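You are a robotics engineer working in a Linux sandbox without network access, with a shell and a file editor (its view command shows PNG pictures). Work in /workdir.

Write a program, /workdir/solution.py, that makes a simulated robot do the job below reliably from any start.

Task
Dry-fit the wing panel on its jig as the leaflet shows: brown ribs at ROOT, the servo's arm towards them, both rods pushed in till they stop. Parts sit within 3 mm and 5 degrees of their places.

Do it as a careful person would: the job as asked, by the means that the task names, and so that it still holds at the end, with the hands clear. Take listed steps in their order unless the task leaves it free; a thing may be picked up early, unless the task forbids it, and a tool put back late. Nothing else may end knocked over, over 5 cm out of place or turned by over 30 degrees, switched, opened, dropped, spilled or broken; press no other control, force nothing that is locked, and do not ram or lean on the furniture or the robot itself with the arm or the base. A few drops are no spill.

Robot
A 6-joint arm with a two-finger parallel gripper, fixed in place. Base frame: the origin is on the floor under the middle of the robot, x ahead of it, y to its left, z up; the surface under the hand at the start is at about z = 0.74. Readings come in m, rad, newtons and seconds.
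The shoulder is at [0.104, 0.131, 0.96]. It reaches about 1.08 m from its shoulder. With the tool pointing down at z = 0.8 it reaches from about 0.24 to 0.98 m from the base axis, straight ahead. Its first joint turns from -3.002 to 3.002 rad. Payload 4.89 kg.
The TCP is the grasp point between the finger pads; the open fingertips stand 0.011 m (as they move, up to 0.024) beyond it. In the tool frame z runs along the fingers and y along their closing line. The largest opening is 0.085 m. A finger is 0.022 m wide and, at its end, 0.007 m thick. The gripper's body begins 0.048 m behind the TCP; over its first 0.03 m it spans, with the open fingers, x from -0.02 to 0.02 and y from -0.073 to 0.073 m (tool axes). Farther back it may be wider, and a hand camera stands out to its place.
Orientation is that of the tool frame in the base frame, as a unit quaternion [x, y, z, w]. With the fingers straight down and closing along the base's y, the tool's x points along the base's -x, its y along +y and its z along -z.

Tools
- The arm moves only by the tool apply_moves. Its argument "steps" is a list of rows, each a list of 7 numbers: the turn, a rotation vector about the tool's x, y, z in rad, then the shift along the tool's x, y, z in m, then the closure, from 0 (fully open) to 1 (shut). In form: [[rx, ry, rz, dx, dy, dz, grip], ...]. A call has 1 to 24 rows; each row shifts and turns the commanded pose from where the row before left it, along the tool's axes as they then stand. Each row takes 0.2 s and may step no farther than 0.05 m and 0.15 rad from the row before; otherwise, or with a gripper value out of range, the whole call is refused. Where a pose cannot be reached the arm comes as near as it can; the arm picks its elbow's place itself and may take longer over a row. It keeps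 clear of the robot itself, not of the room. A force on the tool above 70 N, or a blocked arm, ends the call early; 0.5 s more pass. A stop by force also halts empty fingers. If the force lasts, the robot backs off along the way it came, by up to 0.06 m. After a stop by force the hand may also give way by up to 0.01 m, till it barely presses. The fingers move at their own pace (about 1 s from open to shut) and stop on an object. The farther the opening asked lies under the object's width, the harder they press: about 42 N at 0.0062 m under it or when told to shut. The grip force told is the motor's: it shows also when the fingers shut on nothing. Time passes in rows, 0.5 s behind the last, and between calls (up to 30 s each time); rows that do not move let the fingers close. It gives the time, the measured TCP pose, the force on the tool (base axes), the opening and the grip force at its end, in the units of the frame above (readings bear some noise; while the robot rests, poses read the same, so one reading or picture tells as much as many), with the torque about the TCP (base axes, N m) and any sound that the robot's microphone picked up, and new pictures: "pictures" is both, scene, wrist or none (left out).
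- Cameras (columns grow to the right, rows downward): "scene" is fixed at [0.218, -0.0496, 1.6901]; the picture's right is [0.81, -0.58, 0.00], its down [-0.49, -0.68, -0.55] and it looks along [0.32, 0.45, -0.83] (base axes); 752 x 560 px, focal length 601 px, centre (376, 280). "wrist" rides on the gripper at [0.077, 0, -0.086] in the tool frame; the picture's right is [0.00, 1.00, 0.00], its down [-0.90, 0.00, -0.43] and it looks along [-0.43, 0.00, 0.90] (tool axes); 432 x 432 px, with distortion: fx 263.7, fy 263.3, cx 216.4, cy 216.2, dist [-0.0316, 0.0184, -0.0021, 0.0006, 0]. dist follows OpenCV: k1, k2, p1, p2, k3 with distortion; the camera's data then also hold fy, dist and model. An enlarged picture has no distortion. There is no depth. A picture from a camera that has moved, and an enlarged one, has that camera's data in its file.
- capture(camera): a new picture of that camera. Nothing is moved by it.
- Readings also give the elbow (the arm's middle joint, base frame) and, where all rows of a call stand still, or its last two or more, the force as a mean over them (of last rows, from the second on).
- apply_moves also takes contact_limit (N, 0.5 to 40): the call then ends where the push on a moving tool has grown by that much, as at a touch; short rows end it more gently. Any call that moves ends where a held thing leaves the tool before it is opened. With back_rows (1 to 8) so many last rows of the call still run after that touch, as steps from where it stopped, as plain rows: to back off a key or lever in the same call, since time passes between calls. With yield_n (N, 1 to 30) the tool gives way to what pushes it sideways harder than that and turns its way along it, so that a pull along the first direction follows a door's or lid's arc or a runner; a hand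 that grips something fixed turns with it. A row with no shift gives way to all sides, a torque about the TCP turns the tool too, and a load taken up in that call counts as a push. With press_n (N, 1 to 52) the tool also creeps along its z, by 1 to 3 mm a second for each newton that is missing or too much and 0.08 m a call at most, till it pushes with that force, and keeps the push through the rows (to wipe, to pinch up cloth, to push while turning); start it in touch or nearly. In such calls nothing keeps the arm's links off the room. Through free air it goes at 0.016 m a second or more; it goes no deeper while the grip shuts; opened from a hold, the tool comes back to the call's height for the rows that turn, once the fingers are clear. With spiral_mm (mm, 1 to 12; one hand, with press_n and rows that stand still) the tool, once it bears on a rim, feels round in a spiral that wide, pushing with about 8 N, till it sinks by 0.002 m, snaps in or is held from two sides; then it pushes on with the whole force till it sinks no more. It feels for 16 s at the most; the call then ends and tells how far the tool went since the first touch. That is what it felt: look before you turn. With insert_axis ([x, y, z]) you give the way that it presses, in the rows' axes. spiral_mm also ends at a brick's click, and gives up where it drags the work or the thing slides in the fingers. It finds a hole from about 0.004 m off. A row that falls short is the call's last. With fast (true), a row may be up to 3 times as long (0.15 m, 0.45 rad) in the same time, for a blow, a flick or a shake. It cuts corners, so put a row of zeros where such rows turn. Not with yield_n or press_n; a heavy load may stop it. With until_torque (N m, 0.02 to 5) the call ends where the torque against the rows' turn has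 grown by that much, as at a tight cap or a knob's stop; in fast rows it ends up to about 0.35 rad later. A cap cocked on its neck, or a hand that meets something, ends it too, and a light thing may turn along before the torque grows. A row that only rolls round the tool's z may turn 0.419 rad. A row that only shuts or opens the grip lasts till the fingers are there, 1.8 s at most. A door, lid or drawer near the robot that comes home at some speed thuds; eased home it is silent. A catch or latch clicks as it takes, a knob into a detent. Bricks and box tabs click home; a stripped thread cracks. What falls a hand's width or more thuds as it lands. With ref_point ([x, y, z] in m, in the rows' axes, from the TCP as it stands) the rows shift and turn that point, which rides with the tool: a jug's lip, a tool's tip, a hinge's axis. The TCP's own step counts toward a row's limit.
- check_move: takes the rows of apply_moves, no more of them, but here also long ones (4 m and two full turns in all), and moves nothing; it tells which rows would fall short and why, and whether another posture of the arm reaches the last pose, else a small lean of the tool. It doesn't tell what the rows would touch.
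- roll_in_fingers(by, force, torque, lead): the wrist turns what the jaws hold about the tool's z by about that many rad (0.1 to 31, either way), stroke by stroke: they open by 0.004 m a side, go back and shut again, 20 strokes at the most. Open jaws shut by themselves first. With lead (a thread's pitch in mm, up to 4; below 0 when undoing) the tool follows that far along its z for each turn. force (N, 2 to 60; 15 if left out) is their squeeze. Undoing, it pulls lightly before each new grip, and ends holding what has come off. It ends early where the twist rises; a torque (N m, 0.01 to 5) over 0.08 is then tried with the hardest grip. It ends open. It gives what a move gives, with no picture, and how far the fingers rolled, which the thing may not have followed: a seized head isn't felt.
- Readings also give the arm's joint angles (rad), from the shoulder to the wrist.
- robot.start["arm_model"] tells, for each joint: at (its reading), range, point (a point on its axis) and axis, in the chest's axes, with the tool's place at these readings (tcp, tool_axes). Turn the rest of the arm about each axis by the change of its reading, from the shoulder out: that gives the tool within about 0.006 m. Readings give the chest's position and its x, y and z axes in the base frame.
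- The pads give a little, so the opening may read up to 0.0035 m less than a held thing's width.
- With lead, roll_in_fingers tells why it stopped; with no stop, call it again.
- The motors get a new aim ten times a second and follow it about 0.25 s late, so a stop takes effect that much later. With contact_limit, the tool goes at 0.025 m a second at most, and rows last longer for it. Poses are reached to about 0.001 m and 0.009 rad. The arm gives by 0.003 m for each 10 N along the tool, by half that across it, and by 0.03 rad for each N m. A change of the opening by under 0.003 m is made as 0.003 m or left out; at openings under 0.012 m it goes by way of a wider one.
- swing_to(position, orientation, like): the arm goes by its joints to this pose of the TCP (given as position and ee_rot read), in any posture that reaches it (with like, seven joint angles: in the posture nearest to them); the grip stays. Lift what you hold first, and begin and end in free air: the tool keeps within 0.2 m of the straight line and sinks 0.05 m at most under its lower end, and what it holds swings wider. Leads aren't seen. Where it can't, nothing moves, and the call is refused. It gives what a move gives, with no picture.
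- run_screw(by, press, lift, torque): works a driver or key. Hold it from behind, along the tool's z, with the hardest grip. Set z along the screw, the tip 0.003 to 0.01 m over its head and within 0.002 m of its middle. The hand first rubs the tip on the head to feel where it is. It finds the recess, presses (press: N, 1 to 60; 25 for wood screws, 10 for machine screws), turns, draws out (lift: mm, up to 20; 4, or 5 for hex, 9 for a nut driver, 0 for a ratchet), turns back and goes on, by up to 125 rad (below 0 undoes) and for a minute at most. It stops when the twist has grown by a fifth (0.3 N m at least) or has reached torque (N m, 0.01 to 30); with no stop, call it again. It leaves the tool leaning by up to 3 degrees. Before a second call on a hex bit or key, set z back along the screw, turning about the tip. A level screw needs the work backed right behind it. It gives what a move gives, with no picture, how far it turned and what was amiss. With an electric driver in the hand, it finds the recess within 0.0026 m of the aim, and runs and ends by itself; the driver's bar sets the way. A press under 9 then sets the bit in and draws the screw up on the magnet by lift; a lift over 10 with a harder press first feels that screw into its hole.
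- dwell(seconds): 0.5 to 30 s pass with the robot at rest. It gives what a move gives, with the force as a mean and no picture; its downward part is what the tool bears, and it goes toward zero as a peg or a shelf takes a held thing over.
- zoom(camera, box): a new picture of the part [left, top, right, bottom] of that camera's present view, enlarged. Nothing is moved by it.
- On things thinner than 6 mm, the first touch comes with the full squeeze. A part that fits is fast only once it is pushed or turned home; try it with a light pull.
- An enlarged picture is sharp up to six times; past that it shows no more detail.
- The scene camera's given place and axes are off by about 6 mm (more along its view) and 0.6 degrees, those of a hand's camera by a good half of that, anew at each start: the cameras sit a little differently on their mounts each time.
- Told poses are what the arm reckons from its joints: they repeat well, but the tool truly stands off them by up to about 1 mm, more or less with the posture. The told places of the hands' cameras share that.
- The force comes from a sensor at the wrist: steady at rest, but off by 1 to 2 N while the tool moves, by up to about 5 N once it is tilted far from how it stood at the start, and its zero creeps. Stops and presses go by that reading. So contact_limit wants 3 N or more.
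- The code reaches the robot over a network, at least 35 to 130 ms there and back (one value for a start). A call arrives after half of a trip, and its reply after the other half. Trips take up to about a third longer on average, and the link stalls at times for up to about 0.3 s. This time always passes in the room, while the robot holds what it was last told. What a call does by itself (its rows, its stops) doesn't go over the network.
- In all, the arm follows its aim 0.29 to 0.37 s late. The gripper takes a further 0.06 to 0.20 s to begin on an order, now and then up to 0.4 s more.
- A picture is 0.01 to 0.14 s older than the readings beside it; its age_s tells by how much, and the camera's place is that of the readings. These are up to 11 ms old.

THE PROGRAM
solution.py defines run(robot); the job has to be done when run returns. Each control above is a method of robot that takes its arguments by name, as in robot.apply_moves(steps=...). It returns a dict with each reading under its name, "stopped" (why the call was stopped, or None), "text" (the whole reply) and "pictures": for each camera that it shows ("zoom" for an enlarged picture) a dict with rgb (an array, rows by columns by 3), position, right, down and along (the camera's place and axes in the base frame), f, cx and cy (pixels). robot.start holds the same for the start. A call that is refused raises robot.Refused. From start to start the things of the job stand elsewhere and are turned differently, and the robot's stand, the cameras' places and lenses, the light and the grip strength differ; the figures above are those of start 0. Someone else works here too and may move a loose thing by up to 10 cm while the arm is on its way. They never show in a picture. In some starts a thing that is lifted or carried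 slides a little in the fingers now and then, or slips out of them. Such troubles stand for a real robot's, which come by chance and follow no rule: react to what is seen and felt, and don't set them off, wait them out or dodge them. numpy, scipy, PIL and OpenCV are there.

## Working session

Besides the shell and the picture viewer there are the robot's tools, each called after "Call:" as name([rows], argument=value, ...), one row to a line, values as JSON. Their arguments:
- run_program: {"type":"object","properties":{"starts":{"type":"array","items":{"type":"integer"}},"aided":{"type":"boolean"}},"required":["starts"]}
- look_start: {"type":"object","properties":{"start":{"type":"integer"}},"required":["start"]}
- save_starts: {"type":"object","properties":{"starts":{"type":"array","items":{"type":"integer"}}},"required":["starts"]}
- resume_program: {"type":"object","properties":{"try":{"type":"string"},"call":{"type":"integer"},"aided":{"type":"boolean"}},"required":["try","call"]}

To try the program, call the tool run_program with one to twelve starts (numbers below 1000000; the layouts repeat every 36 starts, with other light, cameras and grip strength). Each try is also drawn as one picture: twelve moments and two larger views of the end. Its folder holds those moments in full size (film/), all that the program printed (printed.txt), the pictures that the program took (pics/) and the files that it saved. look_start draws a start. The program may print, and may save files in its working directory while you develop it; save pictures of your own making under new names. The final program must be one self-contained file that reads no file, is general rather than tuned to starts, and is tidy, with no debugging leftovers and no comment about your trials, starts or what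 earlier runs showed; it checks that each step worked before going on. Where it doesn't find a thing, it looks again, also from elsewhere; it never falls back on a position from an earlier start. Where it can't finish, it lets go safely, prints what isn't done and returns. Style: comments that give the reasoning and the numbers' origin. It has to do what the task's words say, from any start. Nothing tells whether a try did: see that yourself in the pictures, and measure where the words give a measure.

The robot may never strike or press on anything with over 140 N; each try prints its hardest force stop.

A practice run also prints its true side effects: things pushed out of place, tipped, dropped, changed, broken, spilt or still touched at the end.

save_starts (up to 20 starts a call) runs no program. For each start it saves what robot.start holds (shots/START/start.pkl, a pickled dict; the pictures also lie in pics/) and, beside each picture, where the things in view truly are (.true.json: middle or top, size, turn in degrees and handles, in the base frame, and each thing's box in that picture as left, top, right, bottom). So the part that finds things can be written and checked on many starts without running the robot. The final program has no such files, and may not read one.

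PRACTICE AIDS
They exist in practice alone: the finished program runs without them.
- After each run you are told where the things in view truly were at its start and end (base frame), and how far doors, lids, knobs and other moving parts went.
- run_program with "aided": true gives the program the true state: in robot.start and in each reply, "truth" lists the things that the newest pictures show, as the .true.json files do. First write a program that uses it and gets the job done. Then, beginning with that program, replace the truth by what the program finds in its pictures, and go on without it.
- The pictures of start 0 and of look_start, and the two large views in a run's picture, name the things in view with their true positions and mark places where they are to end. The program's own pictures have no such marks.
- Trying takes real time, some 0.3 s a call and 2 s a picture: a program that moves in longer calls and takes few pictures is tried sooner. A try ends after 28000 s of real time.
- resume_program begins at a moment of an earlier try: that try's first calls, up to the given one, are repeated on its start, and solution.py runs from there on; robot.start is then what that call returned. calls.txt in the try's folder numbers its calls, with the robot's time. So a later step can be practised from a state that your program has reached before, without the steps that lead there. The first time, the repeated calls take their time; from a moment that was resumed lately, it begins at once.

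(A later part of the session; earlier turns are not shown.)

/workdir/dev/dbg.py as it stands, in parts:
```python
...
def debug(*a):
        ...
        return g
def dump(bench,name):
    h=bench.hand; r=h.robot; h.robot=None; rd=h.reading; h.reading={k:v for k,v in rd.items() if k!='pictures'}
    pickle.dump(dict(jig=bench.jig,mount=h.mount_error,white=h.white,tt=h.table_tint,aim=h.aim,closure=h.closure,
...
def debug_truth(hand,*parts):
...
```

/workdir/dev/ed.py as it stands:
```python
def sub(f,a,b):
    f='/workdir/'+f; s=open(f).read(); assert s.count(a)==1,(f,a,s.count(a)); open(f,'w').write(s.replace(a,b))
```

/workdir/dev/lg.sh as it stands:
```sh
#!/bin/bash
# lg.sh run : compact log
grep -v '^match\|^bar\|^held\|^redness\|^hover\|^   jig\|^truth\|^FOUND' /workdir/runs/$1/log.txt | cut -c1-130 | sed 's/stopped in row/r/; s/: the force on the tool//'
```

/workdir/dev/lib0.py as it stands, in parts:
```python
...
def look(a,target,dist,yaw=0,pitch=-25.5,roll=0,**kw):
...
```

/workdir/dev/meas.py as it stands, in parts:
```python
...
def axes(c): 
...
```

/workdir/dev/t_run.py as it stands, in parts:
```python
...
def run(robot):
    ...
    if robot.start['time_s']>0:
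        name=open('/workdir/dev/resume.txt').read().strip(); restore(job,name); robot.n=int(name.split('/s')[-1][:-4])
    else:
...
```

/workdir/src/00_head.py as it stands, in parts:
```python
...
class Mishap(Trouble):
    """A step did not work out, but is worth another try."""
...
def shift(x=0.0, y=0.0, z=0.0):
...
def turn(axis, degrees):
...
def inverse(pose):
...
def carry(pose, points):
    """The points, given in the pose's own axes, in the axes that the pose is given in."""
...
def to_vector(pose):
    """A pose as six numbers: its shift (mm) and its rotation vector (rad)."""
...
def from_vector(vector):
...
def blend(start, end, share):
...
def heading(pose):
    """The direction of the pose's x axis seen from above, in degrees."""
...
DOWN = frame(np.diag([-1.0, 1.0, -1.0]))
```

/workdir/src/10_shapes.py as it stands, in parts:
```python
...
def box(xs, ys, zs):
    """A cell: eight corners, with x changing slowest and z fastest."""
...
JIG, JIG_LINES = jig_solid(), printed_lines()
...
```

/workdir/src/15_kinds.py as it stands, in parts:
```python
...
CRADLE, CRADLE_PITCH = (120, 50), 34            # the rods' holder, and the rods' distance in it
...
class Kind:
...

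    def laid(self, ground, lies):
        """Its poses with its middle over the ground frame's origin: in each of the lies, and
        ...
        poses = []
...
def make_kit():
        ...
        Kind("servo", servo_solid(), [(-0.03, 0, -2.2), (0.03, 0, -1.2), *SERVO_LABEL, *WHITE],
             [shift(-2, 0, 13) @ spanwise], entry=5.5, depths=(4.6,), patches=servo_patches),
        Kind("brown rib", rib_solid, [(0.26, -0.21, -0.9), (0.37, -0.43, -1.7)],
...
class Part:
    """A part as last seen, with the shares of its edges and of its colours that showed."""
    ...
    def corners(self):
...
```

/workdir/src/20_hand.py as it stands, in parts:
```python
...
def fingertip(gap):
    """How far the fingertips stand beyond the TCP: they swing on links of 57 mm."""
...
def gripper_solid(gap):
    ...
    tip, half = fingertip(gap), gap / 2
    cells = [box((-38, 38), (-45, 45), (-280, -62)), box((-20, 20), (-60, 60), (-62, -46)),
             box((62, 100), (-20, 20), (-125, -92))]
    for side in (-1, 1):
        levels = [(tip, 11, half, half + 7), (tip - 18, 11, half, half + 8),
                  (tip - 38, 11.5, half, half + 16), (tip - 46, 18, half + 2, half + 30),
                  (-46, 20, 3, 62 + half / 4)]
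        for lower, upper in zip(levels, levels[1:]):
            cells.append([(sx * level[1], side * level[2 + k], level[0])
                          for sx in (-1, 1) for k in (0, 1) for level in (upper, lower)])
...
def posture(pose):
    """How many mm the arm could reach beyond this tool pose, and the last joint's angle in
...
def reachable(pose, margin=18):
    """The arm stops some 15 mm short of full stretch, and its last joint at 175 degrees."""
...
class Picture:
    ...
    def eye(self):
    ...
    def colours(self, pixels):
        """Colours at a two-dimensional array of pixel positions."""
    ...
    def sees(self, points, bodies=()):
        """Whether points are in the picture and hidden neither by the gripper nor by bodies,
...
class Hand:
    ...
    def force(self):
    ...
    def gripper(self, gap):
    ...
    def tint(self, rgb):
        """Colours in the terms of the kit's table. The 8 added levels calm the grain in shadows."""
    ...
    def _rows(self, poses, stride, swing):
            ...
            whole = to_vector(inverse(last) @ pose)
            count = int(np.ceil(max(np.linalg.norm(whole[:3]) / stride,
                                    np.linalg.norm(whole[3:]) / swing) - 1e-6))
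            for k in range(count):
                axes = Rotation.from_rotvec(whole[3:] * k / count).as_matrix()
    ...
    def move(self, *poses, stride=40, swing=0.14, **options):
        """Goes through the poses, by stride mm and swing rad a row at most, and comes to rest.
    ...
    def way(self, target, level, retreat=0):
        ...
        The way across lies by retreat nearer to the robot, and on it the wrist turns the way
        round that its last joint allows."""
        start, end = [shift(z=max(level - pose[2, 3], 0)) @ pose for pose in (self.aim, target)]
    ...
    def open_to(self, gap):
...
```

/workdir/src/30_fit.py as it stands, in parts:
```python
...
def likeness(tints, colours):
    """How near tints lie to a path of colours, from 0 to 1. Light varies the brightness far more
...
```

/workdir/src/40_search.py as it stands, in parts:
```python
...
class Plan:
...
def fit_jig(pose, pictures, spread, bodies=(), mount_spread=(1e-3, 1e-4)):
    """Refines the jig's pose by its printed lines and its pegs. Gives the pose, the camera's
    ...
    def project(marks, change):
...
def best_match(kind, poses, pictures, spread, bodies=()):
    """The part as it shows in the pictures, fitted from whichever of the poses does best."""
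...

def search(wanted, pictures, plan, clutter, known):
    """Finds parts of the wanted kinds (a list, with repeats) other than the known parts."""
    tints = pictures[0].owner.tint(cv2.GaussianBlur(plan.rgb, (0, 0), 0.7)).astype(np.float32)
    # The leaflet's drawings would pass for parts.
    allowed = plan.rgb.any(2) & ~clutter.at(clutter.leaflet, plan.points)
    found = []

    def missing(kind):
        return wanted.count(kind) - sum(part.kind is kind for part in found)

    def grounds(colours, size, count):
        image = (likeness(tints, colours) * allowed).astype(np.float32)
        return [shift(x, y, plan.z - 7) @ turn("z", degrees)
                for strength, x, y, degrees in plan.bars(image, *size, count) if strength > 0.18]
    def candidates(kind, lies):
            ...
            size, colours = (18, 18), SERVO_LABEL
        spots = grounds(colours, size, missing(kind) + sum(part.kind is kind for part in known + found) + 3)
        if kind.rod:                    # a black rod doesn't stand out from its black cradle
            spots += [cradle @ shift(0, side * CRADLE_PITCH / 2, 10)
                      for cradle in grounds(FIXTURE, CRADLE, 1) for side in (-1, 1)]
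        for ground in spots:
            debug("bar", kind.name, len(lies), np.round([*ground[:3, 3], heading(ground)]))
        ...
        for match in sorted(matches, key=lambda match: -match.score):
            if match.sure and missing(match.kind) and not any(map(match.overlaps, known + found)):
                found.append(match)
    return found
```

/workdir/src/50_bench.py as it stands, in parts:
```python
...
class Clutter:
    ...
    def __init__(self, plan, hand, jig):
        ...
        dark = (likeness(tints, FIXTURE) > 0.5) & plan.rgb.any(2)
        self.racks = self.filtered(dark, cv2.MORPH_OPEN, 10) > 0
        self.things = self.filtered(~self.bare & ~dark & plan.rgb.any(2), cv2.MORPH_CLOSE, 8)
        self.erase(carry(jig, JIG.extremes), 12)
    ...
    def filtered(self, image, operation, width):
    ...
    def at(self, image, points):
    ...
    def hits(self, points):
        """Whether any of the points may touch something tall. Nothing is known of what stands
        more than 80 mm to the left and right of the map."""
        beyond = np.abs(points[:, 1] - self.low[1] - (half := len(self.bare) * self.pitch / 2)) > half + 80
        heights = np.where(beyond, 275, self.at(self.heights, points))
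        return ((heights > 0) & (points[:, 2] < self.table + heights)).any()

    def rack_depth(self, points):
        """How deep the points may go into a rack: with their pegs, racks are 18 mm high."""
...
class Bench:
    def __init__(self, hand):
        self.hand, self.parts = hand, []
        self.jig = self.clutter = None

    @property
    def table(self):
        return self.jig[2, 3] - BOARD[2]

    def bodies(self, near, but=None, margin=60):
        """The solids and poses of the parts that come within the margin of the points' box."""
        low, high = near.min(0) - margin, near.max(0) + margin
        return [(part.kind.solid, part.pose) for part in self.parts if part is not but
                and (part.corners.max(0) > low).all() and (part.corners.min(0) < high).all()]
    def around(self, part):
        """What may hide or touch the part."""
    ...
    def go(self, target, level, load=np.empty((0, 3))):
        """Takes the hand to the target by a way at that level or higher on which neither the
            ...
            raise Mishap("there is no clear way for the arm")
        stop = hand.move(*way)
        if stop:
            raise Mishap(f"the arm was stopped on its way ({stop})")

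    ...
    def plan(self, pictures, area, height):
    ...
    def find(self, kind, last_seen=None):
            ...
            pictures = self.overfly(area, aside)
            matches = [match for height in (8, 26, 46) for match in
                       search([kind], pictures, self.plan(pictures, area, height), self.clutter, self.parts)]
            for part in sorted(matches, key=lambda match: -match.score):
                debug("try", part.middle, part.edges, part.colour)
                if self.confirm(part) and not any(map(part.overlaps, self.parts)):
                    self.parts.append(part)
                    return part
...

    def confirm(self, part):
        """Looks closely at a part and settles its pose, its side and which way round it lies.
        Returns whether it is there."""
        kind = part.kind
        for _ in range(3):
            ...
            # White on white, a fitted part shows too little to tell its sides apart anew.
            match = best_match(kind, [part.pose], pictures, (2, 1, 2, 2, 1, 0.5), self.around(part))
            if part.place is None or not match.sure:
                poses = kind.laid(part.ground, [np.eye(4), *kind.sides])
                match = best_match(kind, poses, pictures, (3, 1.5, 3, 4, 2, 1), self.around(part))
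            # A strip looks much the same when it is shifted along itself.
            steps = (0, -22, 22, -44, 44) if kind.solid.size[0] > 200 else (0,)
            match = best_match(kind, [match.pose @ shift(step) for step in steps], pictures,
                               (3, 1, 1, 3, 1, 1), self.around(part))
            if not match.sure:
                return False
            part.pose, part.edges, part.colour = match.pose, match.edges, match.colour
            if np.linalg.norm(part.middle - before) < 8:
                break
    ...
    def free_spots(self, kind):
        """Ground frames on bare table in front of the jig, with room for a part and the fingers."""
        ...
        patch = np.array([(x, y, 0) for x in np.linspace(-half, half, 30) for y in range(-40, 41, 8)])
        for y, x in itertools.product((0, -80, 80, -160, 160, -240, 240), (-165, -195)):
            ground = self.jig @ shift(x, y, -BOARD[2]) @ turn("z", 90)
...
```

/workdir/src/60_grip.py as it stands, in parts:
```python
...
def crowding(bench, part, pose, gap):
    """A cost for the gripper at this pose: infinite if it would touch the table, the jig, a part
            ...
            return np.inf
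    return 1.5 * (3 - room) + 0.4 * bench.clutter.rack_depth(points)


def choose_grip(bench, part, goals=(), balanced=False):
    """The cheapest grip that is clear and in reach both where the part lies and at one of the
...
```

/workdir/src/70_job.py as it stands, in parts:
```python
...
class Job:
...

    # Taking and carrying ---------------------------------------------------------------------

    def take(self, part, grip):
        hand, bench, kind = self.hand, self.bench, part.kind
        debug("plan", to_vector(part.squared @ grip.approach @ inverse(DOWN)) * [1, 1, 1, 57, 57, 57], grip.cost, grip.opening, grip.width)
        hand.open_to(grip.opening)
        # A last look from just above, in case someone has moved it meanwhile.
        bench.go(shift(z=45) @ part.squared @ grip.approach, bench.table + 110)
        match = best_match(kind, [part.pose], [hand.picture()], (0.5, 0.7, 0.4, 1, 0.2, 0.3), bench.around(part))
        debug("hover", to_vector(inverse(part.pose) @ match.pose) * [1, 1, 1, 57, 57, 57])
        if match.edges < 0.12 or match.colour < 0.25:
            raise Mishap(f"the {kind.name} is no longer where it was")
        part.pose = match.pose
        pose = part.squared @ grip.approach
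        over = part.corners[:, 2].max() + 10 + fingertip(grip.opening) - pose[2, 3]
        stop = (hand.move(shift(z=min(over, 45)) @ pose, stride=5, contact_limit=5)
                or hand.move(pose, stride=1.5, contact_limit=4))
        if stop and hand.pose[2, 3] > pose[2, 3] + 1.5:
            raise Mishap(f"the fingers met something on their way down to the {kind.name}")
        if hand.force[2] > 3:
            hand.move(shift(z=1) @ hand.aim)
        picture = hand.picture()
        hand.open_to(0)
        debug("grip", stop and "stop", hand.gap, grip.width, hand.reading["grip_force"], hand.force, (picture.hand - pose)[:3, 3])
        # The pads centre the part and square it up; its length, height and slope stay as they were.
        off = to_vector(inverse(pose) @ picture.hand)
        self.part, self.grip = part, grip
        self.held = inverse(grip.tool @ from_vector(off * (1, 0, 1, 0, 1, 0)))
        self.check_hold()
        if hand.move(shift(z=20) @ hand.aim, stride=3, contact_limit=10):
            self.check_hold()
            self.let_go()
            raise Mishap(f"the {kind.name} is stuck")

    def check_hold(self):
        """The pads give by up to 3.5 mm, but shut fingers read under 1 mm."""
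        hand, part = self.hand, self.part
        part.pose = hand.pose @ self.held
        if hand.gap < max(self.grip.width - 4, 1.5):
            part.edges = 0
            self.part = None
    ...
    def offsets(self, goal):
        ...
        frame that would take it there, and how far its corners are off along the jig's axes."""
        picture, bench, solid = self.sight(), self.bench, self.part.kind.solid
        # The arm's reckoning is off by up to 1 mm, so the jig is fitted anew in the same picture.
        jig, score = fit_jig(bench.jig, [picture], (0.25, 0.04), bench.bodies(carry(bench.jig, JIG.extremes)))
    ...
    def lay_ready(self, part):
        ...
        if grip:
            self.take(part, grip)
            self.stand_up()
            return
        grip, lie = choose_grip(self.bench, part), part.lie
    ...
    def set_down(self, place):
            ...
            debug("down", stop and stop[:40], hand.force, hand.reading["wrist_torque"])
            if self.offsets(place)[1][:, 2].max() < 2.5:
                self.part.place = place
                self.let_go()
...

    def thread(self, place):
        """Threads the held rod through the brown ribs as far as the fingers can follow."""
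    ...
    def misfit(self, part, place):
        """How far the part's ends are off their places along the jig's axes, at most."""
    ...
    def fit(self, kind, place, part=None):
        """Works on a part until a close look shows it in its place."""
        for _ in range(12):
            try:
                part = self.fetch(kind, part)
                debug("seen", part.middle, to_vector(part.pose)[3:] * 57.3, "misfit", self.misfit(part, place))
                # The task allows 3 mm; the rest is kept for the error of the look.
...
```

View /tmp/m1.png

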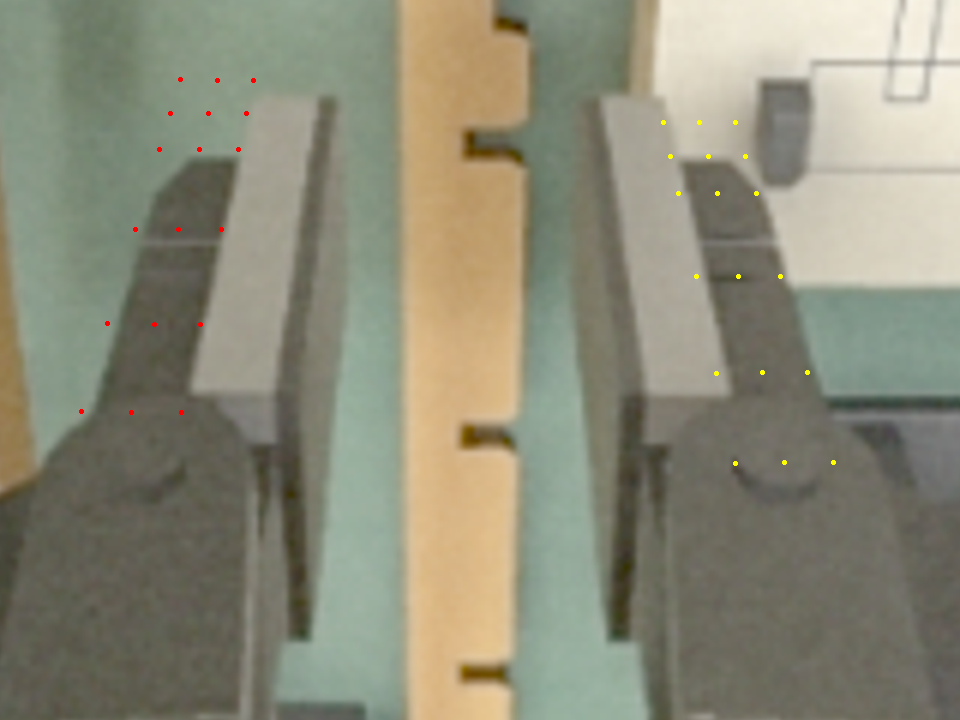

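```bash
cd /workdir; python3 - <<'E'
import sys; sys.path.insert(0,'dev')
from ed import sub
# gripper model
sub('src/20_hand.py','''    cells = [box((-38, 38), (-45, 45), (-280, -62)), box((-20, 20), (-60, 60), (-62, -46)),
             box((62, 100), (-20, 20), (-125, -92))]
    for side in (-1, 1):
        levels = [(tip, 11, half, half + 7), (tip - 18, 11, half, half + 8),
                  (tip - 38, 11.5, half, half + 16), (tip - 46, 18, half + 2, half + 30),
                  (-46, 20, 3, 62 + half / 4)]
        for lower, upper in zip(levels, levels[1:]):
''','''    cells = [box((-58, 58), (-58, 58), (-300, -180)), box((-38, 38), (-45, 45), (-180, -62)),
             box((-20, 20), (-60, 60), (-62, -46)), box((62, 100), (-20, 20), (-125, -92))]
    # Cross sections: z, half the width, and y of the inner and the outer face.
    finger = [(tip, 11, half, half + 7), (tip - 34, 11, half, half + 7.5),
              (tip - 38, 11.5, half, half + 17), (tip - 46, 18, half + 2, half + 30),
              (-46, 20, 3, 62 + half / 4)]
    backing = [(tip - 5, 7, half + 6, half + 11), (tip - 10, 7, half + 6, half + 13.5),
               (tip - 36, 7, half + 6, half + 14)]
    for side, levels in itertools.product((-1, 1), (finger, backing)):
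        for lower, upper in zip(levels, levels[1:]):
''')
sub('src/20_hand.py','''            count = int(np.ceil(max(np.linalg.norm(whole[:3]) / stride,
                                    np.linalg.norm(whole[3:]) / swing) - 1e-6))
''','''            count = int(np.ceil(max(np.linalg.norm(whole[:3]) / stride,
                                    np.linalg.norm(whole[3:]) / swing, 1) - 1e-6))
''')
sub('src/20_hand.py','''        round that its last joint allows."""''','''        round that its last joint allows. The corners come twice, so the arm doesn't cut them."""''')
# clutter
sub('src/50_bench.py','''        self.racks = self.filtered(dark, cv2.MORPH_OPEN, 10) > 0
''','''        self.racks = self.filtered(self.filtered(dark, cv2.MORPH_OPEN, 11), cv2.MORPH_DILATE, 9) > 0
''')
sub('src/50_bench.py','''        more than 80 mm to the left and right of the map."""
        beyond = np.abs(points[:, 1] - self.low[1] - (half := len(self.bare) * self.pitch / 2)) > half + 80
        heights = np.where(beyond, 275, self.at(self.heights, points))
''','''        more than 80 mm to the left and right of the map: it may be a wall."""
        half = len(self.bare) * self.pitch / 2
        beyond = np.abs(points[:, 1] - self.low[1] - half) > half + 80
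        heights = np.where(beyond, np.inf, self.at(self.heights, points))
''')
sub('src/50_bench.py','''        self.jig = self.clutter = None
''','''        self.jig = self.clutter = None
        self.bumps = []                 # where the fingers met something that wasn't foreseen
''')
sub('src/50_bench.py','''        stop = hand.move(*way)
        if stop:
''','''        if len(load):                   # it may have slid in the fingers and hang lower
            stop = hand.move(*way[:-1]) or hand.move(target, stride=4, contact_limit=6)
        else:
            stop = hand.move(*way)
        if stop:
''')
sub('src/60_grip.py','''    return 1.5 * (3 - room) + 0.4 * bench.clutter.rack_depth(points)
''','''    bumps = sum(np.linalg.norm(bump - pose[:3, 3]) < 25 for bump in bench.bumps)
    return 1.5 * (3 - room) + 0.4 * bench.clutter.rack_depth(points) + 4 * bumps
''')
# search
sub('src/40_search.py','''def search(wanted, pictures, plan, clutter, known):
    """Finds parts of the wanted kinds (a list, with repeats) other than the known parts."""
''','''def centred(part, pictures, bodies):
    """A strip's edges look the same when it is shifted along itself. This gives its pose, shifted
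    by up to 50 mm to where its colours begin and end."""
    solid = part.kind.solid
    steps = int(solid.size[0] / 2)
    axis = carry(part.pose, solid.middle + np.outer(2 * np.arange(steps + 50) - steps - 49, (1, 0, 0)))
    votes = np.zeros(len(axis))
    for picture in pictures:
        tints = picture.owner.tint(picture.colours(picture.project(axis)[None]))[0]
        votes += picture.sees(axis, bodies) * (likeness(tints, part.kind.colours) - 0.4)
    shifts = np.arange(-50, 51, 2)
    # The small charge on the shift keeps the pose where the pictures don't tell.
    merits = np.convolve(votes, np.ones(steps), "valid") - 0.08 * np.abs(shifts)
    return part.pose @ shift(shifts[merits.argmax()])


def search(wanted, pictures, plan, clutter, known, guess=False):
    """Finds parts of the wanted kinds (a list, with repeats) other than the known parts. With
    guess, it also gives faint matches, which are then to be looked at closely."""
''')
sub('src/40_search.py','''    def grounds(colours, size, count):
        image = (likeness(tints, colours) * allowed).astype(np.float32)
''','''    def grounds(colours, size, count, where=True):
        image = (likeness(tints, colours) * (allowed & where)).astype(np.float32)
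''')
sub('src/40_search.py','''        spots = grounds(colours, size, missing(kind) + sum(part.kind is kind for part in known + found) + 3)
        if kind.rod:                    # a black rod doesn't stand out from its black cradle
            spots += [cradle @ shift(0, side * CRADLE_PITCH / 2, 10)
                      for cradle in grounds(FIXTURE, CRADLE, 1) for side in (-1, 1)]
''','''        count = missing(kind) + sum(part.kind is kind for part in known + found) + 3
        if kind.name == "black rod":    # a rack's edge would pass for it
            spots = grounds(colours, size, count, ~clutter.at(clutter.racks, plan.points))
        else:
            spots = grounds(colours, size, count)
        if kind.rod:                    # it hardly stands out from its cradle
            spots += [cradle @ shift(0, side * CRADLE_PITCH / 2, 10)
                      for cradle in grounds(FIXTURE, CRADLE, 1) for side in (-1, 1)]
''')
sub('src/40_search.py','''            if match.sure and missing(match.kind) and not any(map(match.overlaps, known + found)):
                found.append(match)
    return found
''','''            if any(map(match.overlaps, known + found)):
                continue
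            if match.sure and missing(match.kind):
                found.append(match)
            elif guess and match.score > 0.04:
                faint.append(match)
    return found + faint
''')
sub('src/40_search.py','''    found = []

    def missing''','''    found, faint = [], []

    def missing''')
sub('src/50_bench.py','''            matches = [match for height in (8, 26, 46) for match in
                       search([kind], pictures, self.plan(pictures, area, height), self.clutter, self.parts)]
            for part in sorted(matches, key=lambda match: -match.score):
                debug("try", part.middle, part.edges, part.colour)
                if self.confirm(part) and not any(map(part.overlaps, self.parts)):
''','''            matches = [match for height in (8, 26, 46) for match in search(
                [kind], pictures, self.plan(pictures, area, height), self.clutter, self.parts, guess=True)]
            for part in sorted(matches, key=lambda match: -match.score)[:5]:
                debug("try", part.middle, part.edges, part.colour)
                if self.confirm(part, anyhow=True) and not any(map(part.overlaps, self.parts)):
''')
sub('src/50_bench.py','''    def confirm(self, part):
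        """Looks closely at a part and settles its pose, its side and which way round it lies.
        Returns whether it is there."""
''','''    def confirm(self, part, anyhow=False):
        """Looks closely at a part and settles its pose, its side and which way round it lies.
        With anyhow, it may also lean on something. Returns whether it is there."""
''')
sub('src/50_bench.py','''            match = best_match(kind, [part.pose], pictures, (2, 1, 2, 2, 1, 0.5), self.around(part))
            if part.place is None or not match.sure:
                poses = kind.laid(part.ground, [np.eye(4), *kind.sides])
                match = best_match(kind, poses, pictures, (3, 1.5, 3, 4, 2, 1), self.around(part))
            # A strip looks much the same when it is shifted along itself.
            steps = (0, -22, 22, -44, 44) if kind.solid.size[0] > 200 else (0,)
            match = best_match(kind, [match.pose @ shift(step) for step in steps], pictures,
                               (3, 1, 1, 3, 1, 1), self.around(part))
            if not match.sure:
                return False
            part.pose, part.edges, part.colour = match.pose, match.edges, match.colour
''','''            bodies = self.around(part)
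            match = best_match(kind, [part.pose], pictures, (2, 1, 2, 2, 1, 0.5), bodies)
            if anyhow:
                poses = [shift(*part.middle - carry(pose, kind.solid.middle)) @ pose
                         for pose in kind.laid(part.ground, [np.eye(4), *kind.sides, *kind.leanings])]
                match = best_match(kind, poses, pictures, (4, 3, 5, 9, 4, 2), bodies)
            elif part.place is None or not match.sure:
                poses = [match.pose, *kind.laid(part.ground, [np.eye(4), *kind.sides])]
                match = best_match(kind, poses, pictures, (3, 1.5, 3, 4, 2, 1), bodies)
            pose = centred(match, pictures, bodies) if kind.solid.size[0] > 200 else match.pose
            match = best_match(kind, [pose], pictures, (3, 1, 1, 3, 1, 1), bodies)
            if not match.sure or match.corners[:, 2].min() < self.table - 4:
                return False
            part.pose, part.edges, part.colour = match.pose, match.edges, match.colour
''')
sub('src/15_kinds.py','''    def laid(self''','''    @property
    def leanings(self):
        """Turns at which it may lean on something."""
        if self.solid.size[0] < 100:
            return [turn(axis, degrees) for axis in "xy" for degrees in (-25, 25)]
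        return [turn("x", degrees) for degrees in (-60, -30, 30, 60) if self.sides]

    def laid(self''')
sub('src/15_kinds.py','''entry=5.5, depths=(4.6,), patches=servo_patches),''','''entry=5.5, depths=(4.6,), patches=servo_patches,
             sides=(left, right, turn("y", 90), turn("y", -90), turn("y", 149))),''')
sub('src/50_bench.py','''(-165, -195)):''','''(-165, -195, -220)):''')
E
python3 - <<'E'
s=open('/workdir/src/70_job.py').read()
a=s.index('    # Taking and carrying'); b=s.index('    def thread(')
new='''    # Taking and carrying ---------------------------------------------------------------------

    def take(self, part, grip):
        """Grips and lifts the part. Returns whether it lies between the pads as planned."""
        hand, bench, kind = self.hand, self.bench, part.kind
        debug("plan", to_vector(part.squared @ grip.approach @ inverse(DOWN)) * [1, 1, 1, 57, 57, 57], grip.cost, grip.opening, grip.width)
        hand.open_to(grip.opening)
        # A last look from just above, in case someone has moved it meanwhile.
        bench.go(shift(z=45) @ part.squared @ grip.approach, bench.table + 110)
        match = best_match(kind, [part.pose], [hand.picture()], (0.5, 0.7, 0.4, 1, 0.2, 0.3), bench.around(part))
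        debug("hover", to_vector(inverse(part.pose) @ match.pose) * [1, 1, 1, 57, 57, 57])
        if match.edges < 0.4 * part.edges and match.colour < 0.6 * part.colour:
            bench.bumps.append((part.squared @ grip.approach)[:3, 3])
            raise Mishap(f"the {kind.name} is no longer where it was")
        part.pose = match.pose
        pose = part.squared @ grip.approach
        over = part.corners[:, 2].max() + 10 + fingertip(grip.opening) - pose[2, 3]
        stop = (hand.move(shift(z=min(over, 45)) @ pose, stride=5, contact_limit=5)
                or hand.move(pose, stride=1.5, contact_limit=4))
        if stop and hand.pose[2, 3] > pose[2, 3] + 1.5:
            bench.bumps.append(pose[:3, 3])
            raise Mishap(f"the fingers met something on their way down to the {kind.name}")
        if hand.force[2] > 3:
            hand.move(shift(z=1) @ hand.aim)
        picture = hand.picture()
        hand.open_to(0)
        debug("grip", stop and "stop", hand.gap, grip.width, hand.reading["grip_force"], hand.force, (picture.hand - pose)[:3, 3])
        # The pads centre the part and square it up; its length, height and slope stay as they were.
        off = to_vector(inverse(pose) @ picture.hand)
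        self.part, self.grip = part, grip
        self.held = inverse(grip.tool @ from_vector(off * (1, 0, 1, 0, 1, 0)))
        self.check_hold()
        as_planned, grip.width = abs(hand.gap - grip.width) < 3, hand.gap
        if hand.move(shift(z=20) @ hand.aim, stride=3, contact_limit=10):
            self.check_hold()
            self.let_go()
            bench.bumps.append(pose[:3, 3])
            raise Mishap(f"the {kind.name} is stuck")
        return as_planned

    def check_hold(self):
        """The thinnest part reads as 4 mm, and shut fingers as under 1 mm."""
        hand, part = self.hand, self.part
        part.pose = hand.pose @ self.held
        if hand.gap < 1.5:
            part.edges = 0
            self.part = None
            raise Mishap(f"the {part.kind.name} is not between the fingers")

    def carry_to(self, pose):
        """Takes the held part to the pose, 12 mm over the highest thing near its way."""
        hand, bench, solid = self.hand, self.bench, self.part.kind.solid
        tools = (hand.aim, pose @ inverse(self.held))
        load = carry(self.held, solid.points[::3])
        hanging = max(-(np.vstack([load, hand.gripper(hand.gap).points]) @ tool[2, :3]).min() for tool in tools)
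        ends = np.array([(*tool[:2, 3], bench.table) for tool in tools])
        near = bench.bodies(ends, but=self.part, margin=np.linalg.norm(load, axis=1).max() + 25)
        # The cradle and the tray's post are lower than a spar on the jig.
        top = max([bench.jig[2, 3] + 14, *[carry(at, body.extremes)[:, 2].max() for body, at in near]])
        try:
            bench.go(tools[1], top + 12 + hanging, load)
        finally:
            self.check_hold()

    def sight(self, picture):
        """Measures how the part sits in the fingers."""
        hand, kind = self.hand, self.part.kind
        pose = picture.hand @ self.held
        match = best_match(kind, [pose], [picture], (0.6, 0.2, 0.3, 0.3, 0.3, 0.2))
        wide = best_match(kind, [pose], [picture], (5, 0.2, 3, 0.3, 3, 0.2))
        debug("held", *[x for m in (match, wide) for x in (to_vector(inverse(pose) @ m.pose) * [1, 1, 1, 57, 57, 57], m.edges)])
        debug_truth(hand, Part(kind, pose, 0, 0), match, wide)
        self.held = inverse(picture.hand) @ match.pose

    def offsets(self, goal, anew=True):
        """How the held part stands off the goal (a pose in the jig's axes): the move in the base
        frame that would take it there, and how far its corners are off along the jig's axes.
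        With anew, it may have shifted in the fingers since the last look."""
        bench, part = self.bench, self.part
        self.check_hold()
        picture = self.hand.picture()
        if anew:
            self.sight(picture)
        part.pose = picture.hand @ self.held
        # The arm's reckoning is off by up to 1 mm, so the jig is fitted anew in the same picture.
        jig, score = fit_jig(bench.jig, [picture], (0.25, 0.04), bench.bodies(carry(bench.jig, JIG.extremes)))
        misses = carry(inverse(jig), part.corners) - carry(goal, part.kind.solid.extremes)
        debug("   jig", to_vector(inverse(bench.jig) @ jig)[:3], score, "miss", misses.mean(0), np.ptp(misses, axis=0) / 2)
        return jig @ goal @ inverse(part.pose), misses

    def line_up(self, goal, leeway, retreat):
        """Brings the held part to within leeway of the goal. The arm ignores shifts under 1 mm
        and turns under half a degree, so it goes away (by retreat) and comes back. Each turn
        lands up to 0.3 degrees off, so the tool isn't turned again once its heading is good."""
        hand = self.hand
        for attempt in range(8):
            correction, misses = self.offsets(goal, anew=attempt == 0)
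            allowed = np.multiply(leeway, 1 + attempt / 8)
            if (np.abs(misses) < allowed).all():
                return
            target = blend(hand.aim, correction @ hand.aim, 1 if attempt == 0 else 0.7)
            away = retreat @ target @ turn("z", 1.5)
            if (np.ptp(misses, axis=0) < 1.3 * allowed).all():
                share = 0.9 if np.abs(misses.mean(0)).max() > 1 else 0.6
                target = shift(*-share * self.bench.jig[:3, :3] @ misses.mean(0)) @ hand.aim
                away = retreat @ target
            hand.move(away, target, stride=6)

    def let_go(self):
        hand = self.hand
        self.part.pose = hand.pose @ self.held
        hand.open_to(self.grip.release)
        self.part = None
        hand.move(shift(z=45) @ hand.aim, stride=8)

    # Laying a part ready ---------------------------------------------------------------------

    def parking(self, lie):
        """A pose over bare table that the hand can give the held part, turned by lie."""
        hand, bench, kind = self.hand, self.bench, self.part.kind
        for ground in bench.free_spots(kind):
            tools = []
            for way in (0, 180):
                tool = kind.laid(ground @ turn("z", way), [lie])[0] @ inverse(self.held)
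                lowest = carry(tool, hand.gripper(hand.gap).points)[:, 2].min()
                tool = shift(z=max(bench.table + 0.5 - lowest, 0)) @ tool
                # Leant back by over 45 degrees, the wrist would come down on the table's edge.
                if (reachable(tool) and tool[0, 2] < 0.7
                        and np.isfinite(crowding(bench, self.part, tool, hand.gap))):
                    tools.append(tool)
            if tools:
                return min(tools, key=lambda tool: abs(posture(tool)[1])) @ self.held
        raise Mishap(f"there is no bare table on which to lay the {kind.name}")

    def park(self, lie):
        """Lowers the held part onto bare table until it, or the fingertips, touch."""
        self.carry_to(shift(z=22) @ self.parking(lie))
        self.hand.move(shift(z=-34) @ self.hand.aim, stride=1.5, contact_limit=4)
        self.check_hold()

    def stand_up(self):
        """Rights a thin part that is held flat, by its edges. The hand tips up until the part
        stands on its foot on the lower pad and leans by 24 degrees: more than it takes to topple
        a spar (16), and less than it takes to slide. The fingers open a little, it falls towards
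        the palm, and they shut on its faces."""
        hand, bench, solid = self.hand, self.bench, self.part.kind.solid
        # The hand tips towards the robot, in front of the jig. Its wrist then hangs 180 mm
        # under the TCP, and has to clear the wing.
        spot = carry(bench.jig, (-150, 0, 250))
        outward = shift(*spot) @ turn("z", np.degrees(np.arctan2(spot[1], spot[0])))
        rolled = DOWN @ turn("z", -90 if self.held[1, 2] > 0 else 90)
        self.carry_to(outward @ rolled @ self.held)
        stop = hand.move(outward @ turn("y", 114) @ rolled)
        if not stop:
            hand.open_to(self.grip.width + 4)
            hand.open_to(0)
        debug("topple", stop, hand.gap)
        toppled = hand.gap < solid.size[1] + 2
        if toppled:
            station = carry(inverse(self.held), (0, 0, 0))[0]
            foot = shift(z=fingertip(solid.size[1]) - 3.2)
            self.held = foot @ turn("z", 180 * (self.held[0, 0] > 0)) @ inverse(DOWN) @ shift(-station)
            self.grip.width = solid.size[1]
        hand.move(outward @ rolled)
        self.check_hold()
        self.park(self.part.lie)
        if toppled:
            # Its foot is 3 mm inside the fingertips: it drops that far, and is squared up again.
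            hand.open_to(self.grip.release)
            hand.open_to(0)
        self.let_go()

    def lay_ready(self, part):
        """Takes one step towards having the part upright, with room for the fingers."""
        kind, lie = part.kind, part.lie
        thin = kind.solid.size[1] < 5
        flat = thin and abs(part.pose[2, 1]) > 0.98
        grip = choose_grip(self.bench, part, balanced=True) if flat else None
        grip = grip or choose_grip(self.bench, part)
        if grip is None:
            raise Mishap(f"there is no room for the fingers round the {kind.name}")
        as_planned = self.take(part, grip)
        if as_planned and flat and grip.balanced:
            self.stand_up()
            return
        # How it now lies in a hand that points straight down.
        lie = Part(kind, DOWN @ self.held, 0, 0).lie if not as_planned else lie
        if not thin and not part.upright and as_planned:
            # Let go at 55 degrees, a stout part falls onto its next side.
            lie = max((turn("x", degrees) @ lie for degrees in (55, -55)), key=lambda lie: lie[2, 2])
        self.park(lie)
        self.let_go()

    # Fitting ---------------------------------------------------------------------------------

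    def set_down(self, place):
        """Lowers the held part into its place. Where it lands on a rim, it is lifted and tried
        again a little to one side."""
        hand, bench, kind = self.hand, self.bench, self.part.kind
        over = shift(z=kind.entry + 2.5) @ place
        self.carry_to(bench.jig @ over)
        for x, y in ((0, 0), (0, 0), (0, 0.5), (0, -0.5), (0.5, 0), (-0.5, 0)):
            self.line_up(shift(x, y) @ over, (0.35, 0.35, 1.5), shift(2, 2, 5))
            start = hand.aim
            stop = hand.move(shift(z=-kind.entry - 5) @ start, stride=1, contact_limit=4)
            left = self.offsets(place)[1][:, 2].max()
            debug("down", stop and stop[:40], left)
            if 1.8 < left < 8.5:
                # It stands on the slots' bevels, which need some 8 N to push the arm aside.
                hand.move(shift(z=-left - 6) @ hand.aim, stride=1, contact_limit=10)
                left = self.offsets(place)[1][:, 2].max()
                debug("press", left)
            if left < 2.5:
                self.part.place = place
                self.let_go()
                return
            hand.move(shift(z=(start - hand.aim)[2, 3]) @ hand.aim, stride=5)
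        raise Mishap(f"the {kind.name} will not go into its place")

'''
s=s[:a]+new+s[b:]
s=s.replace('''            self.sight()
            if carry''','''            self.offsets(place)
            if carry''')
s=s.replace('''        self.take(part, grip)
        if kind.rod:
''','''        if not self.take(part, grip):
            raise Mishap(f"the {kind.name} sits askew between the fingers")
        if kind.rod:
''')
s=s.replace('for _ in range(12):','for _ in range(25):')
open('/workdir/src/70_job.py','w').write(s)
E
python3 - <<'E'
import sys; sys.path.insert(0,'/workdir/dev')
from ed import sub
sub('dev/dbg.py',"def dump(bench","""def seen_truth(hand,part):
    T=hand.robot.truth
    if not T: return ''
    T=T['things'] if isinstance(T,dict) else T
    T=[t for t in T if 'centre' in t]
    if not T: return ''
    t=min(T,key=lambda t:np.linalg.norm(np.array(t['centre'])*1000-part.middle))
    return 'TRUE %s %s yaw %s tilt %s'%(t['name'][:8],np.array(t['centre'])*1000-part.middle,t.get('yaw'),t.get('tilt'))
def dump(bench""")
sub('src/70_job.py','''debug("seen", part.middle, to_vector(part.pose)[3:] * 57.3, "misfit", self.misfit(part, place))''','''debug("seen", self.hand.robot.n, carry(inverse(self.bench.jig), part.middle).round(1), "h%d tilt %d" % (heading(part.bearing), np.degrees(np.arccos(part.pose[2, 2]))), part.edges, part.colour, "mis %.1f" % self.misfit(part, place).max(), seen_truth(self.hand, part))''')
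E
cd /workdir; sed -i 's/cut -c1-130/cut -c1-150/' dev/lg.sh; dev/build.sh dev/dbg.py dev/t_run.py
```

```text
(no output)
```

Call:
run_program(starts=[42,38,36,53], aided=true)

```text
start 42: the program ran to its end; ended at 1312 s after 856 calls; force stops 0; side effects: none; picture: runs/023_start42/film.png
truly, at the start (base frame, m): tip plate middle [0.569, 0.672, 0.766], turned -90.0 degrees; pale rib middle [0.569, 0.817, 0.762], turned -90.0 degrees; pale rib middle [0.569, 0.788, 0.762], turned -90.0 degrees; pale rib middle [0.569, 0.73, 0.762], turned -90.0 degrees; pale rib middle [0.569, 0.701, 0.762], turned -90.0 degrees; pale rib middle [0.569, 0.614, 0.762], turned -90.0 degrees; root rib middle [0.569, 0.759, 0.762], turned -90.0 degrees; root rib middle [0.569, 0.643, 0.762], turned -90.0 degrees; slotted spar middle [0.644, 0.172, 0.747], turned 1.0 degrees; slotted spar middle [0.64, 0.129, 0.759], turned -1.0 degrees; leading edge strip middle [0.644, 0.086, 0.76], turned 0.0 degrees; trailing edge strip middle [0.644, 0.055, 0.758], turned 0.0 degrees; top spar middle [0.644, 0.024, 0.755], turned 0.0 degrees; top spar middle [0.799, -0.033, 0.743], turned 2.0 degrees; wing joiner rod middle [0.717, 0.275, 0.764], turned -90.0 degrees; locating rod middle [0.751, 0.275, 0.763], turned -90.0 degrees
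truly, at the end (base frame, m): tip plate middle [0.569, 0.672, 0.766], turned -90.0 degrees; pale rib middle [0.569, 0.817, 0.762], turned -90.0 degrees; pale rib middle [0.576, 0.446, 0.772], turned -90.0 degrees; pale rib middle [0.576, 0.402, 0.772], turned -90.0 degrees; pale rib middle [0.576, 0.358, 0.772], turned -90.0 degrees; pale rib middle [0.575, 0.314, 0.772], turned -90.0 degrees; root rib middle [0.576, 0.27, 0.772], turned -90.0 degrees; root rib middle [0.576, 0.226, 0.772], turned -90.0 degrees; slotted spar middle [0.543, 0.38, 0.765], turned 90.0 degrees; slotted spar middle [0.603, 0.38, 0.765], turned 90.0 degrees; leading edge strip middle [0.498, 0.381, 0.766], turned -90.0 degrees; trailing edge strip middle [0.653, 0.38, 0.764], turned -90.0 degrees; top spar middle [0.644, 0.024, 0.755], turned 0.0 degrees; top spar middle [0.799, -0.033, 0.743], turned 2.0 degrees; wing joiner rod middle [0.717, 0.275, 0.764], turned -90.0 degrees; locating rod middle [0.751, 0.275, 0.763], turned -90.0 degrees
Trying again: the brown rib will not go into its place.
Trying again: the pale rib will not go into its place.
no further pale rib is to be seen

start 38: the program ran to its end; ended at 459 s after 317 calls; force stops 0; side effects: none; picture: runs/023_start38/film.png
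truly, at the start (base frame, m): tip plate middle [0.569, 0.671, 0.766], turned -90.0 degrees; pale rib middle [0.569, 0.816, 0.762], turned -90.0 degrees; pale rib middle [0.569, 0.787, 0.762], turned -90.0 degrees; pale rib middle [0.569, 0.729, 0.762], turned -90.0 degrees; pale rib middle [0.569, 0.7, 0.762], turned -90.0 degrees; pale rib middle [0.569, 0.613, 0.762], turned -90.0 degrees; root rib middle [0.569, 0.758, 0.762], turned -90.0 degrees; root rib middle [0.569, 0.642, 0.762], turned -90.0 degrees; slotted spar middle [0.577, 0.151, 0.756], turned -5.0 degrees; slotted spar middle [0.555, 0.191, 0.747], turned -1.0 degrees; leading edge strip middle [0.644, 0.086, 0.76], turned 0.0 degrees; trailing edge strip middle [0.793, -0.053, 0.746], turned -174.0 degrees; top spar middle [0.644, 0.024, 0.755], turned 0.0 degrees; top spar middle [0.644, -0.007, 0.755], turned 0.0 degrees; wing joiner rod middle [0.717, 0.275, 0.764], turned -90.0 degrees; locating rod middle [0.751, 0.275, 0.763], turned -90.0 degrees
truly, at the end (base frame, m): tip plate middle [0.569, 0.671, 0.766], turned -90.0 degrees; pale rib middle [0.569, 0.816, 0.762], turned -90.0 degrees; pale rib middle [0.569, 0.787, 0.762], turned -90.0 degrees; pale rib middle [0.569, 0.729, 0.762], turned -90.0 degrees; pale rib middle [0.569, 0.7, 0.762], turned -90.0 degrees; pale rib middle [0.569, 0.613, 0.762], turned -90.0 degrees; root rib middle [0.569, 0.758, 0.762], turned -90.0 degrees; root rib middle [0.569, 0.642, 0.762], turned -90.0 degrees; slotted spar middle [0.603, 0.38, 0.765], turned 90.0 degrees; slotted spar middle [0.543, 0.38, 0.765], turned 90.0 degrees; leading edge strip middle [0.498, 0.38, 0.766], turned -90.0 degrees; trailing edge strip middle [0.652, 0.38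, 0.764], turned -90.0 degrees; top spar middle [0.644, 0.024, 0.755], turned 0.0 degrees; top spar middle [0.644, -0.007, 0.755], turned 0.0 degrees; wing joiner rod middle [0.717, 0.275, 0.764], turned -90.0 degrees; locating rod middle [0.751, 0.275, 0.763], turned -90.0 degrees
no further servo is to be seen

start 36: the program ran to its end; ended at 710 s after 492 calls; force stops 0; side effects: none; picture: runs/023_start36/film.png
truly, at the start (base frame, m): tip plate middle [0.569, 0.722, 0.766], turned -90.0 degrees; pale rib middle [0.569, 0.867, 0.762], turned -90.0 degrees; pale rib middle [0.569, 0.838, 0.762], turned -90.0 degrees; pale rib middle [0.569, 0.78, 0.762], turned -90.0 degrees; pale rib middle [0.569, 0.751, 0.762], turned -90.0 degrees; pale rib middle [0.569, 0.664, 0.762], turned -90.0 degrees; root rib middle [0.569, 0.809, 0.762], turned -90.0 degrees; root rib middle [0.569, 0.693, 0.762], turned -90.0 degrees; slotted spar middle [0.583, 0.221, 0.742], turned -9.0 degrees; slotted spar middle [0.704, 0.074, 0.756], turned -1.0 degrees; leading edge strip middle [0.644, 0.136, 0.76], turned 0.0 degrees; trailing edge strip middle [0.644, 0.105, 0.758], turned 0.0 degrees; top spar middle [0.563, -0.032, 0.743], turned -173.0 degrees; top spar middle [0.644, 0.043, 0.755], turned 0.0 degrees; wing joiner rod middle [0.717, 0.325, 0.764], turned -90.0 degrees; locating rod middle [0.751, 0.325, 0.763], turned -90.0 degrees
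truly, at the end (base frame, m): tip plate middle [0.569, 0.722, 0.766], turned -90.0 degrees; pale rib middle [0.569, 0.867, 0.762], turned -90.0 degrees; pale rib middle [0.569, 0.838, 0.762], turned -90.0 degrees; pale rib middle [0.569, 0.78, 0.762], turned -90.0 degrees; pale rib middle [0.569, 0.751, 0.762], turned -90.0 degrees; pale rib middle [0.569, 0.664, 0.762], turned -90.0 degrees; root rib middle [0.569, 0.809, 0.762], turned -90.0 degrees; root rib middle [0.569, 0.693, 0.762], turned -90.0 degrees; slotted spar middle [0.603, 0.43, 0.765], turned 90.0 degrees; slotted spar middle [0.543, 0.43, 0.765], turned 90.0 degrees; leading edge strip middle [0.498, 0.43, 0.766], turned -90.0 degrees; trailing edge strip middle [0.652, 0.43, 0.764], turned -90.0 degrees; top spar middle [0.563, -0.032, 0.743], turned -173.0 degrees; top spar middle [0.644, 0.043, 0.755], turned 0.0 degrees; wing joiner rod middle [0.717, 0.325, 0.764], turned -90.0 degrees; locating rod middle [0.751, 0.325, 0.763], turned -90.0 degrees
Trying again: the slotted spar is not between the fingers.
Trying again: the leading edge strip will not go into its place.
no further servo is to be seen

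start 53: the program ran to its end; ended at 732 s after 490 calls; force stops 0; side effects: none; picture: runs/023_start53/film.png
truly, at the start (base frame, m): tip plate middle [0.569, 0.621, 0.766], turned -90.0 degrees; pale rib middle [0.569, 0.766, 0.762], turned -90.0 degrees; pale rib middle [0.569, 0.737, 0.762], turned -90.0 degrees; pale rib middle [0.569, 0.679, 0.762], turned -90.0 degrees; pale rib middle [0.569, 0.65, 0.762], turned -90.0 degrees; pale rib middle [0.569, 0.563, 0.762], turned -90.0 degrees; root rib middle [0.569, 0.708, 0.762], turned -90.0 degrees; root rib middle [0.569, 0.592, 0.762], turned -90.0 degrees; slotted spar middle [0.62, 0.137, 0.742], turned 3.0 degrees; slotted spar middle [0.644, 0.067, 0.759], turned 0.0 degrees; leading edge strip middle [0.644, 0.036, 0.76], turned 0.0 degrees; trailing edge strip middle [0.644, 0.005, 0.758], turned 0.0 degrees; top spar middle [0.644, -0.026, 0.755], turned 0.0 degrees; top spar middle [0.644, -0.057, 0.755], turned 0.0 degrees; wing joiner rod middle [0.717, 0.225, 0.764], turned -90.0 degrees; locating rod middle [0.751, 0.225, 0.763], turned -90.0 degrees
truly, at the end (base frame, m): tip plate middle [0.569, 0.621, 0.766], turned -90.0 degrees; pale rib middle [0.569, 0.65, 0.762], turned -90.0 degrees; pale rib middle [0.569, 0.563, 0.762], turned -90.0 degrees; root rib middle [0.569, 0.592, 0.762], turned -90.0 degrees; slotted spar middle [0.603, 0.33, 0.765], turned 90.0 degrees; slotted spar middle [0.543, 0.33, 0.765], turned 90.0 degrees; leading edge strip middle [0.498, 0.33, 0.766], turned -90.0 degrees; trailing edge strip middle [0.653, 0.33, 0.764], turned -90.0 degrees; top spar middle [0.644, -0.026, 0.755], turned 0.0 degrees; top spar middle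 [0.644, -0.057, 0.755], turned 0.0 degrees; wing joiner rod middle [0.717, 0.225, 0.764], turned -90.0 degrees; locating rod middle [0.751, 0.225, 0.763], turned -90.0 degrees; servo mount middle [0.739, 0.4, 0.758], turned -90.0 degrees; flat wing servo middle [0.701, 0.502, 0.753], turned 86.0 degrees; wing leaflet middle [0.888, 0.39, 0.873], turned -90.0 degrees
Trying again: the leading edge strip is not between the fingers.
Trying again: there is no room for the fingers round the trailing edge strip.
Trying again: there is no room for the fingers round the trailing edge strip.
Trying again: there is no room for the fingers round the trailing edge strip.
Trying again: there is no room for the fingers round the trailing edge strip.
Trying again: there is no room for the fingers round the trailing edge strip.
Trying again: there is no room for the fingers round the trailing edge strip.
Trying again: there is no room for the fingers round the trailing edge strip.
Trying again: there is no room for the fingers round the trailing edge strip.
Trying again: there is no room for the fingers round the trailing edge strip.
Trying again: there is no room for the fingers round the trailing edge strip.
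Trying again: there is no room for the fingers round the trailing edge strip.
Trying again: there is no room for the fingers round the trailing edge strip.
Trying again: there is no room for the fingers round the trailing edge strip.
Trying again: there is no room for the fingers round the trailing edge strip.
Trying again: there is no room for the fingers round the trailing edge strip.
Trying again: there is no room for the fingers round the trailing edge strip.
Trying again: there is no room for the fingers round the trailing edge strip.
Trying again: there is no room for the fingers round the trailing edge strip.
Trying again: there is no room for the fingers round the trailing edge strip.
Trying again: there is no room for the fingers round the trailing edge strip.
Trying again: there is no room for the fingers round the trailing edge strip.
Trying again: there is no room for the fingers round the trailing edge strip.
Trying again: there is no room for the fingers round the trailing edge strip.
Trying again: there is no room for the fingers round the trailing edge strip.
the trailing edge strip could not be fitted
```

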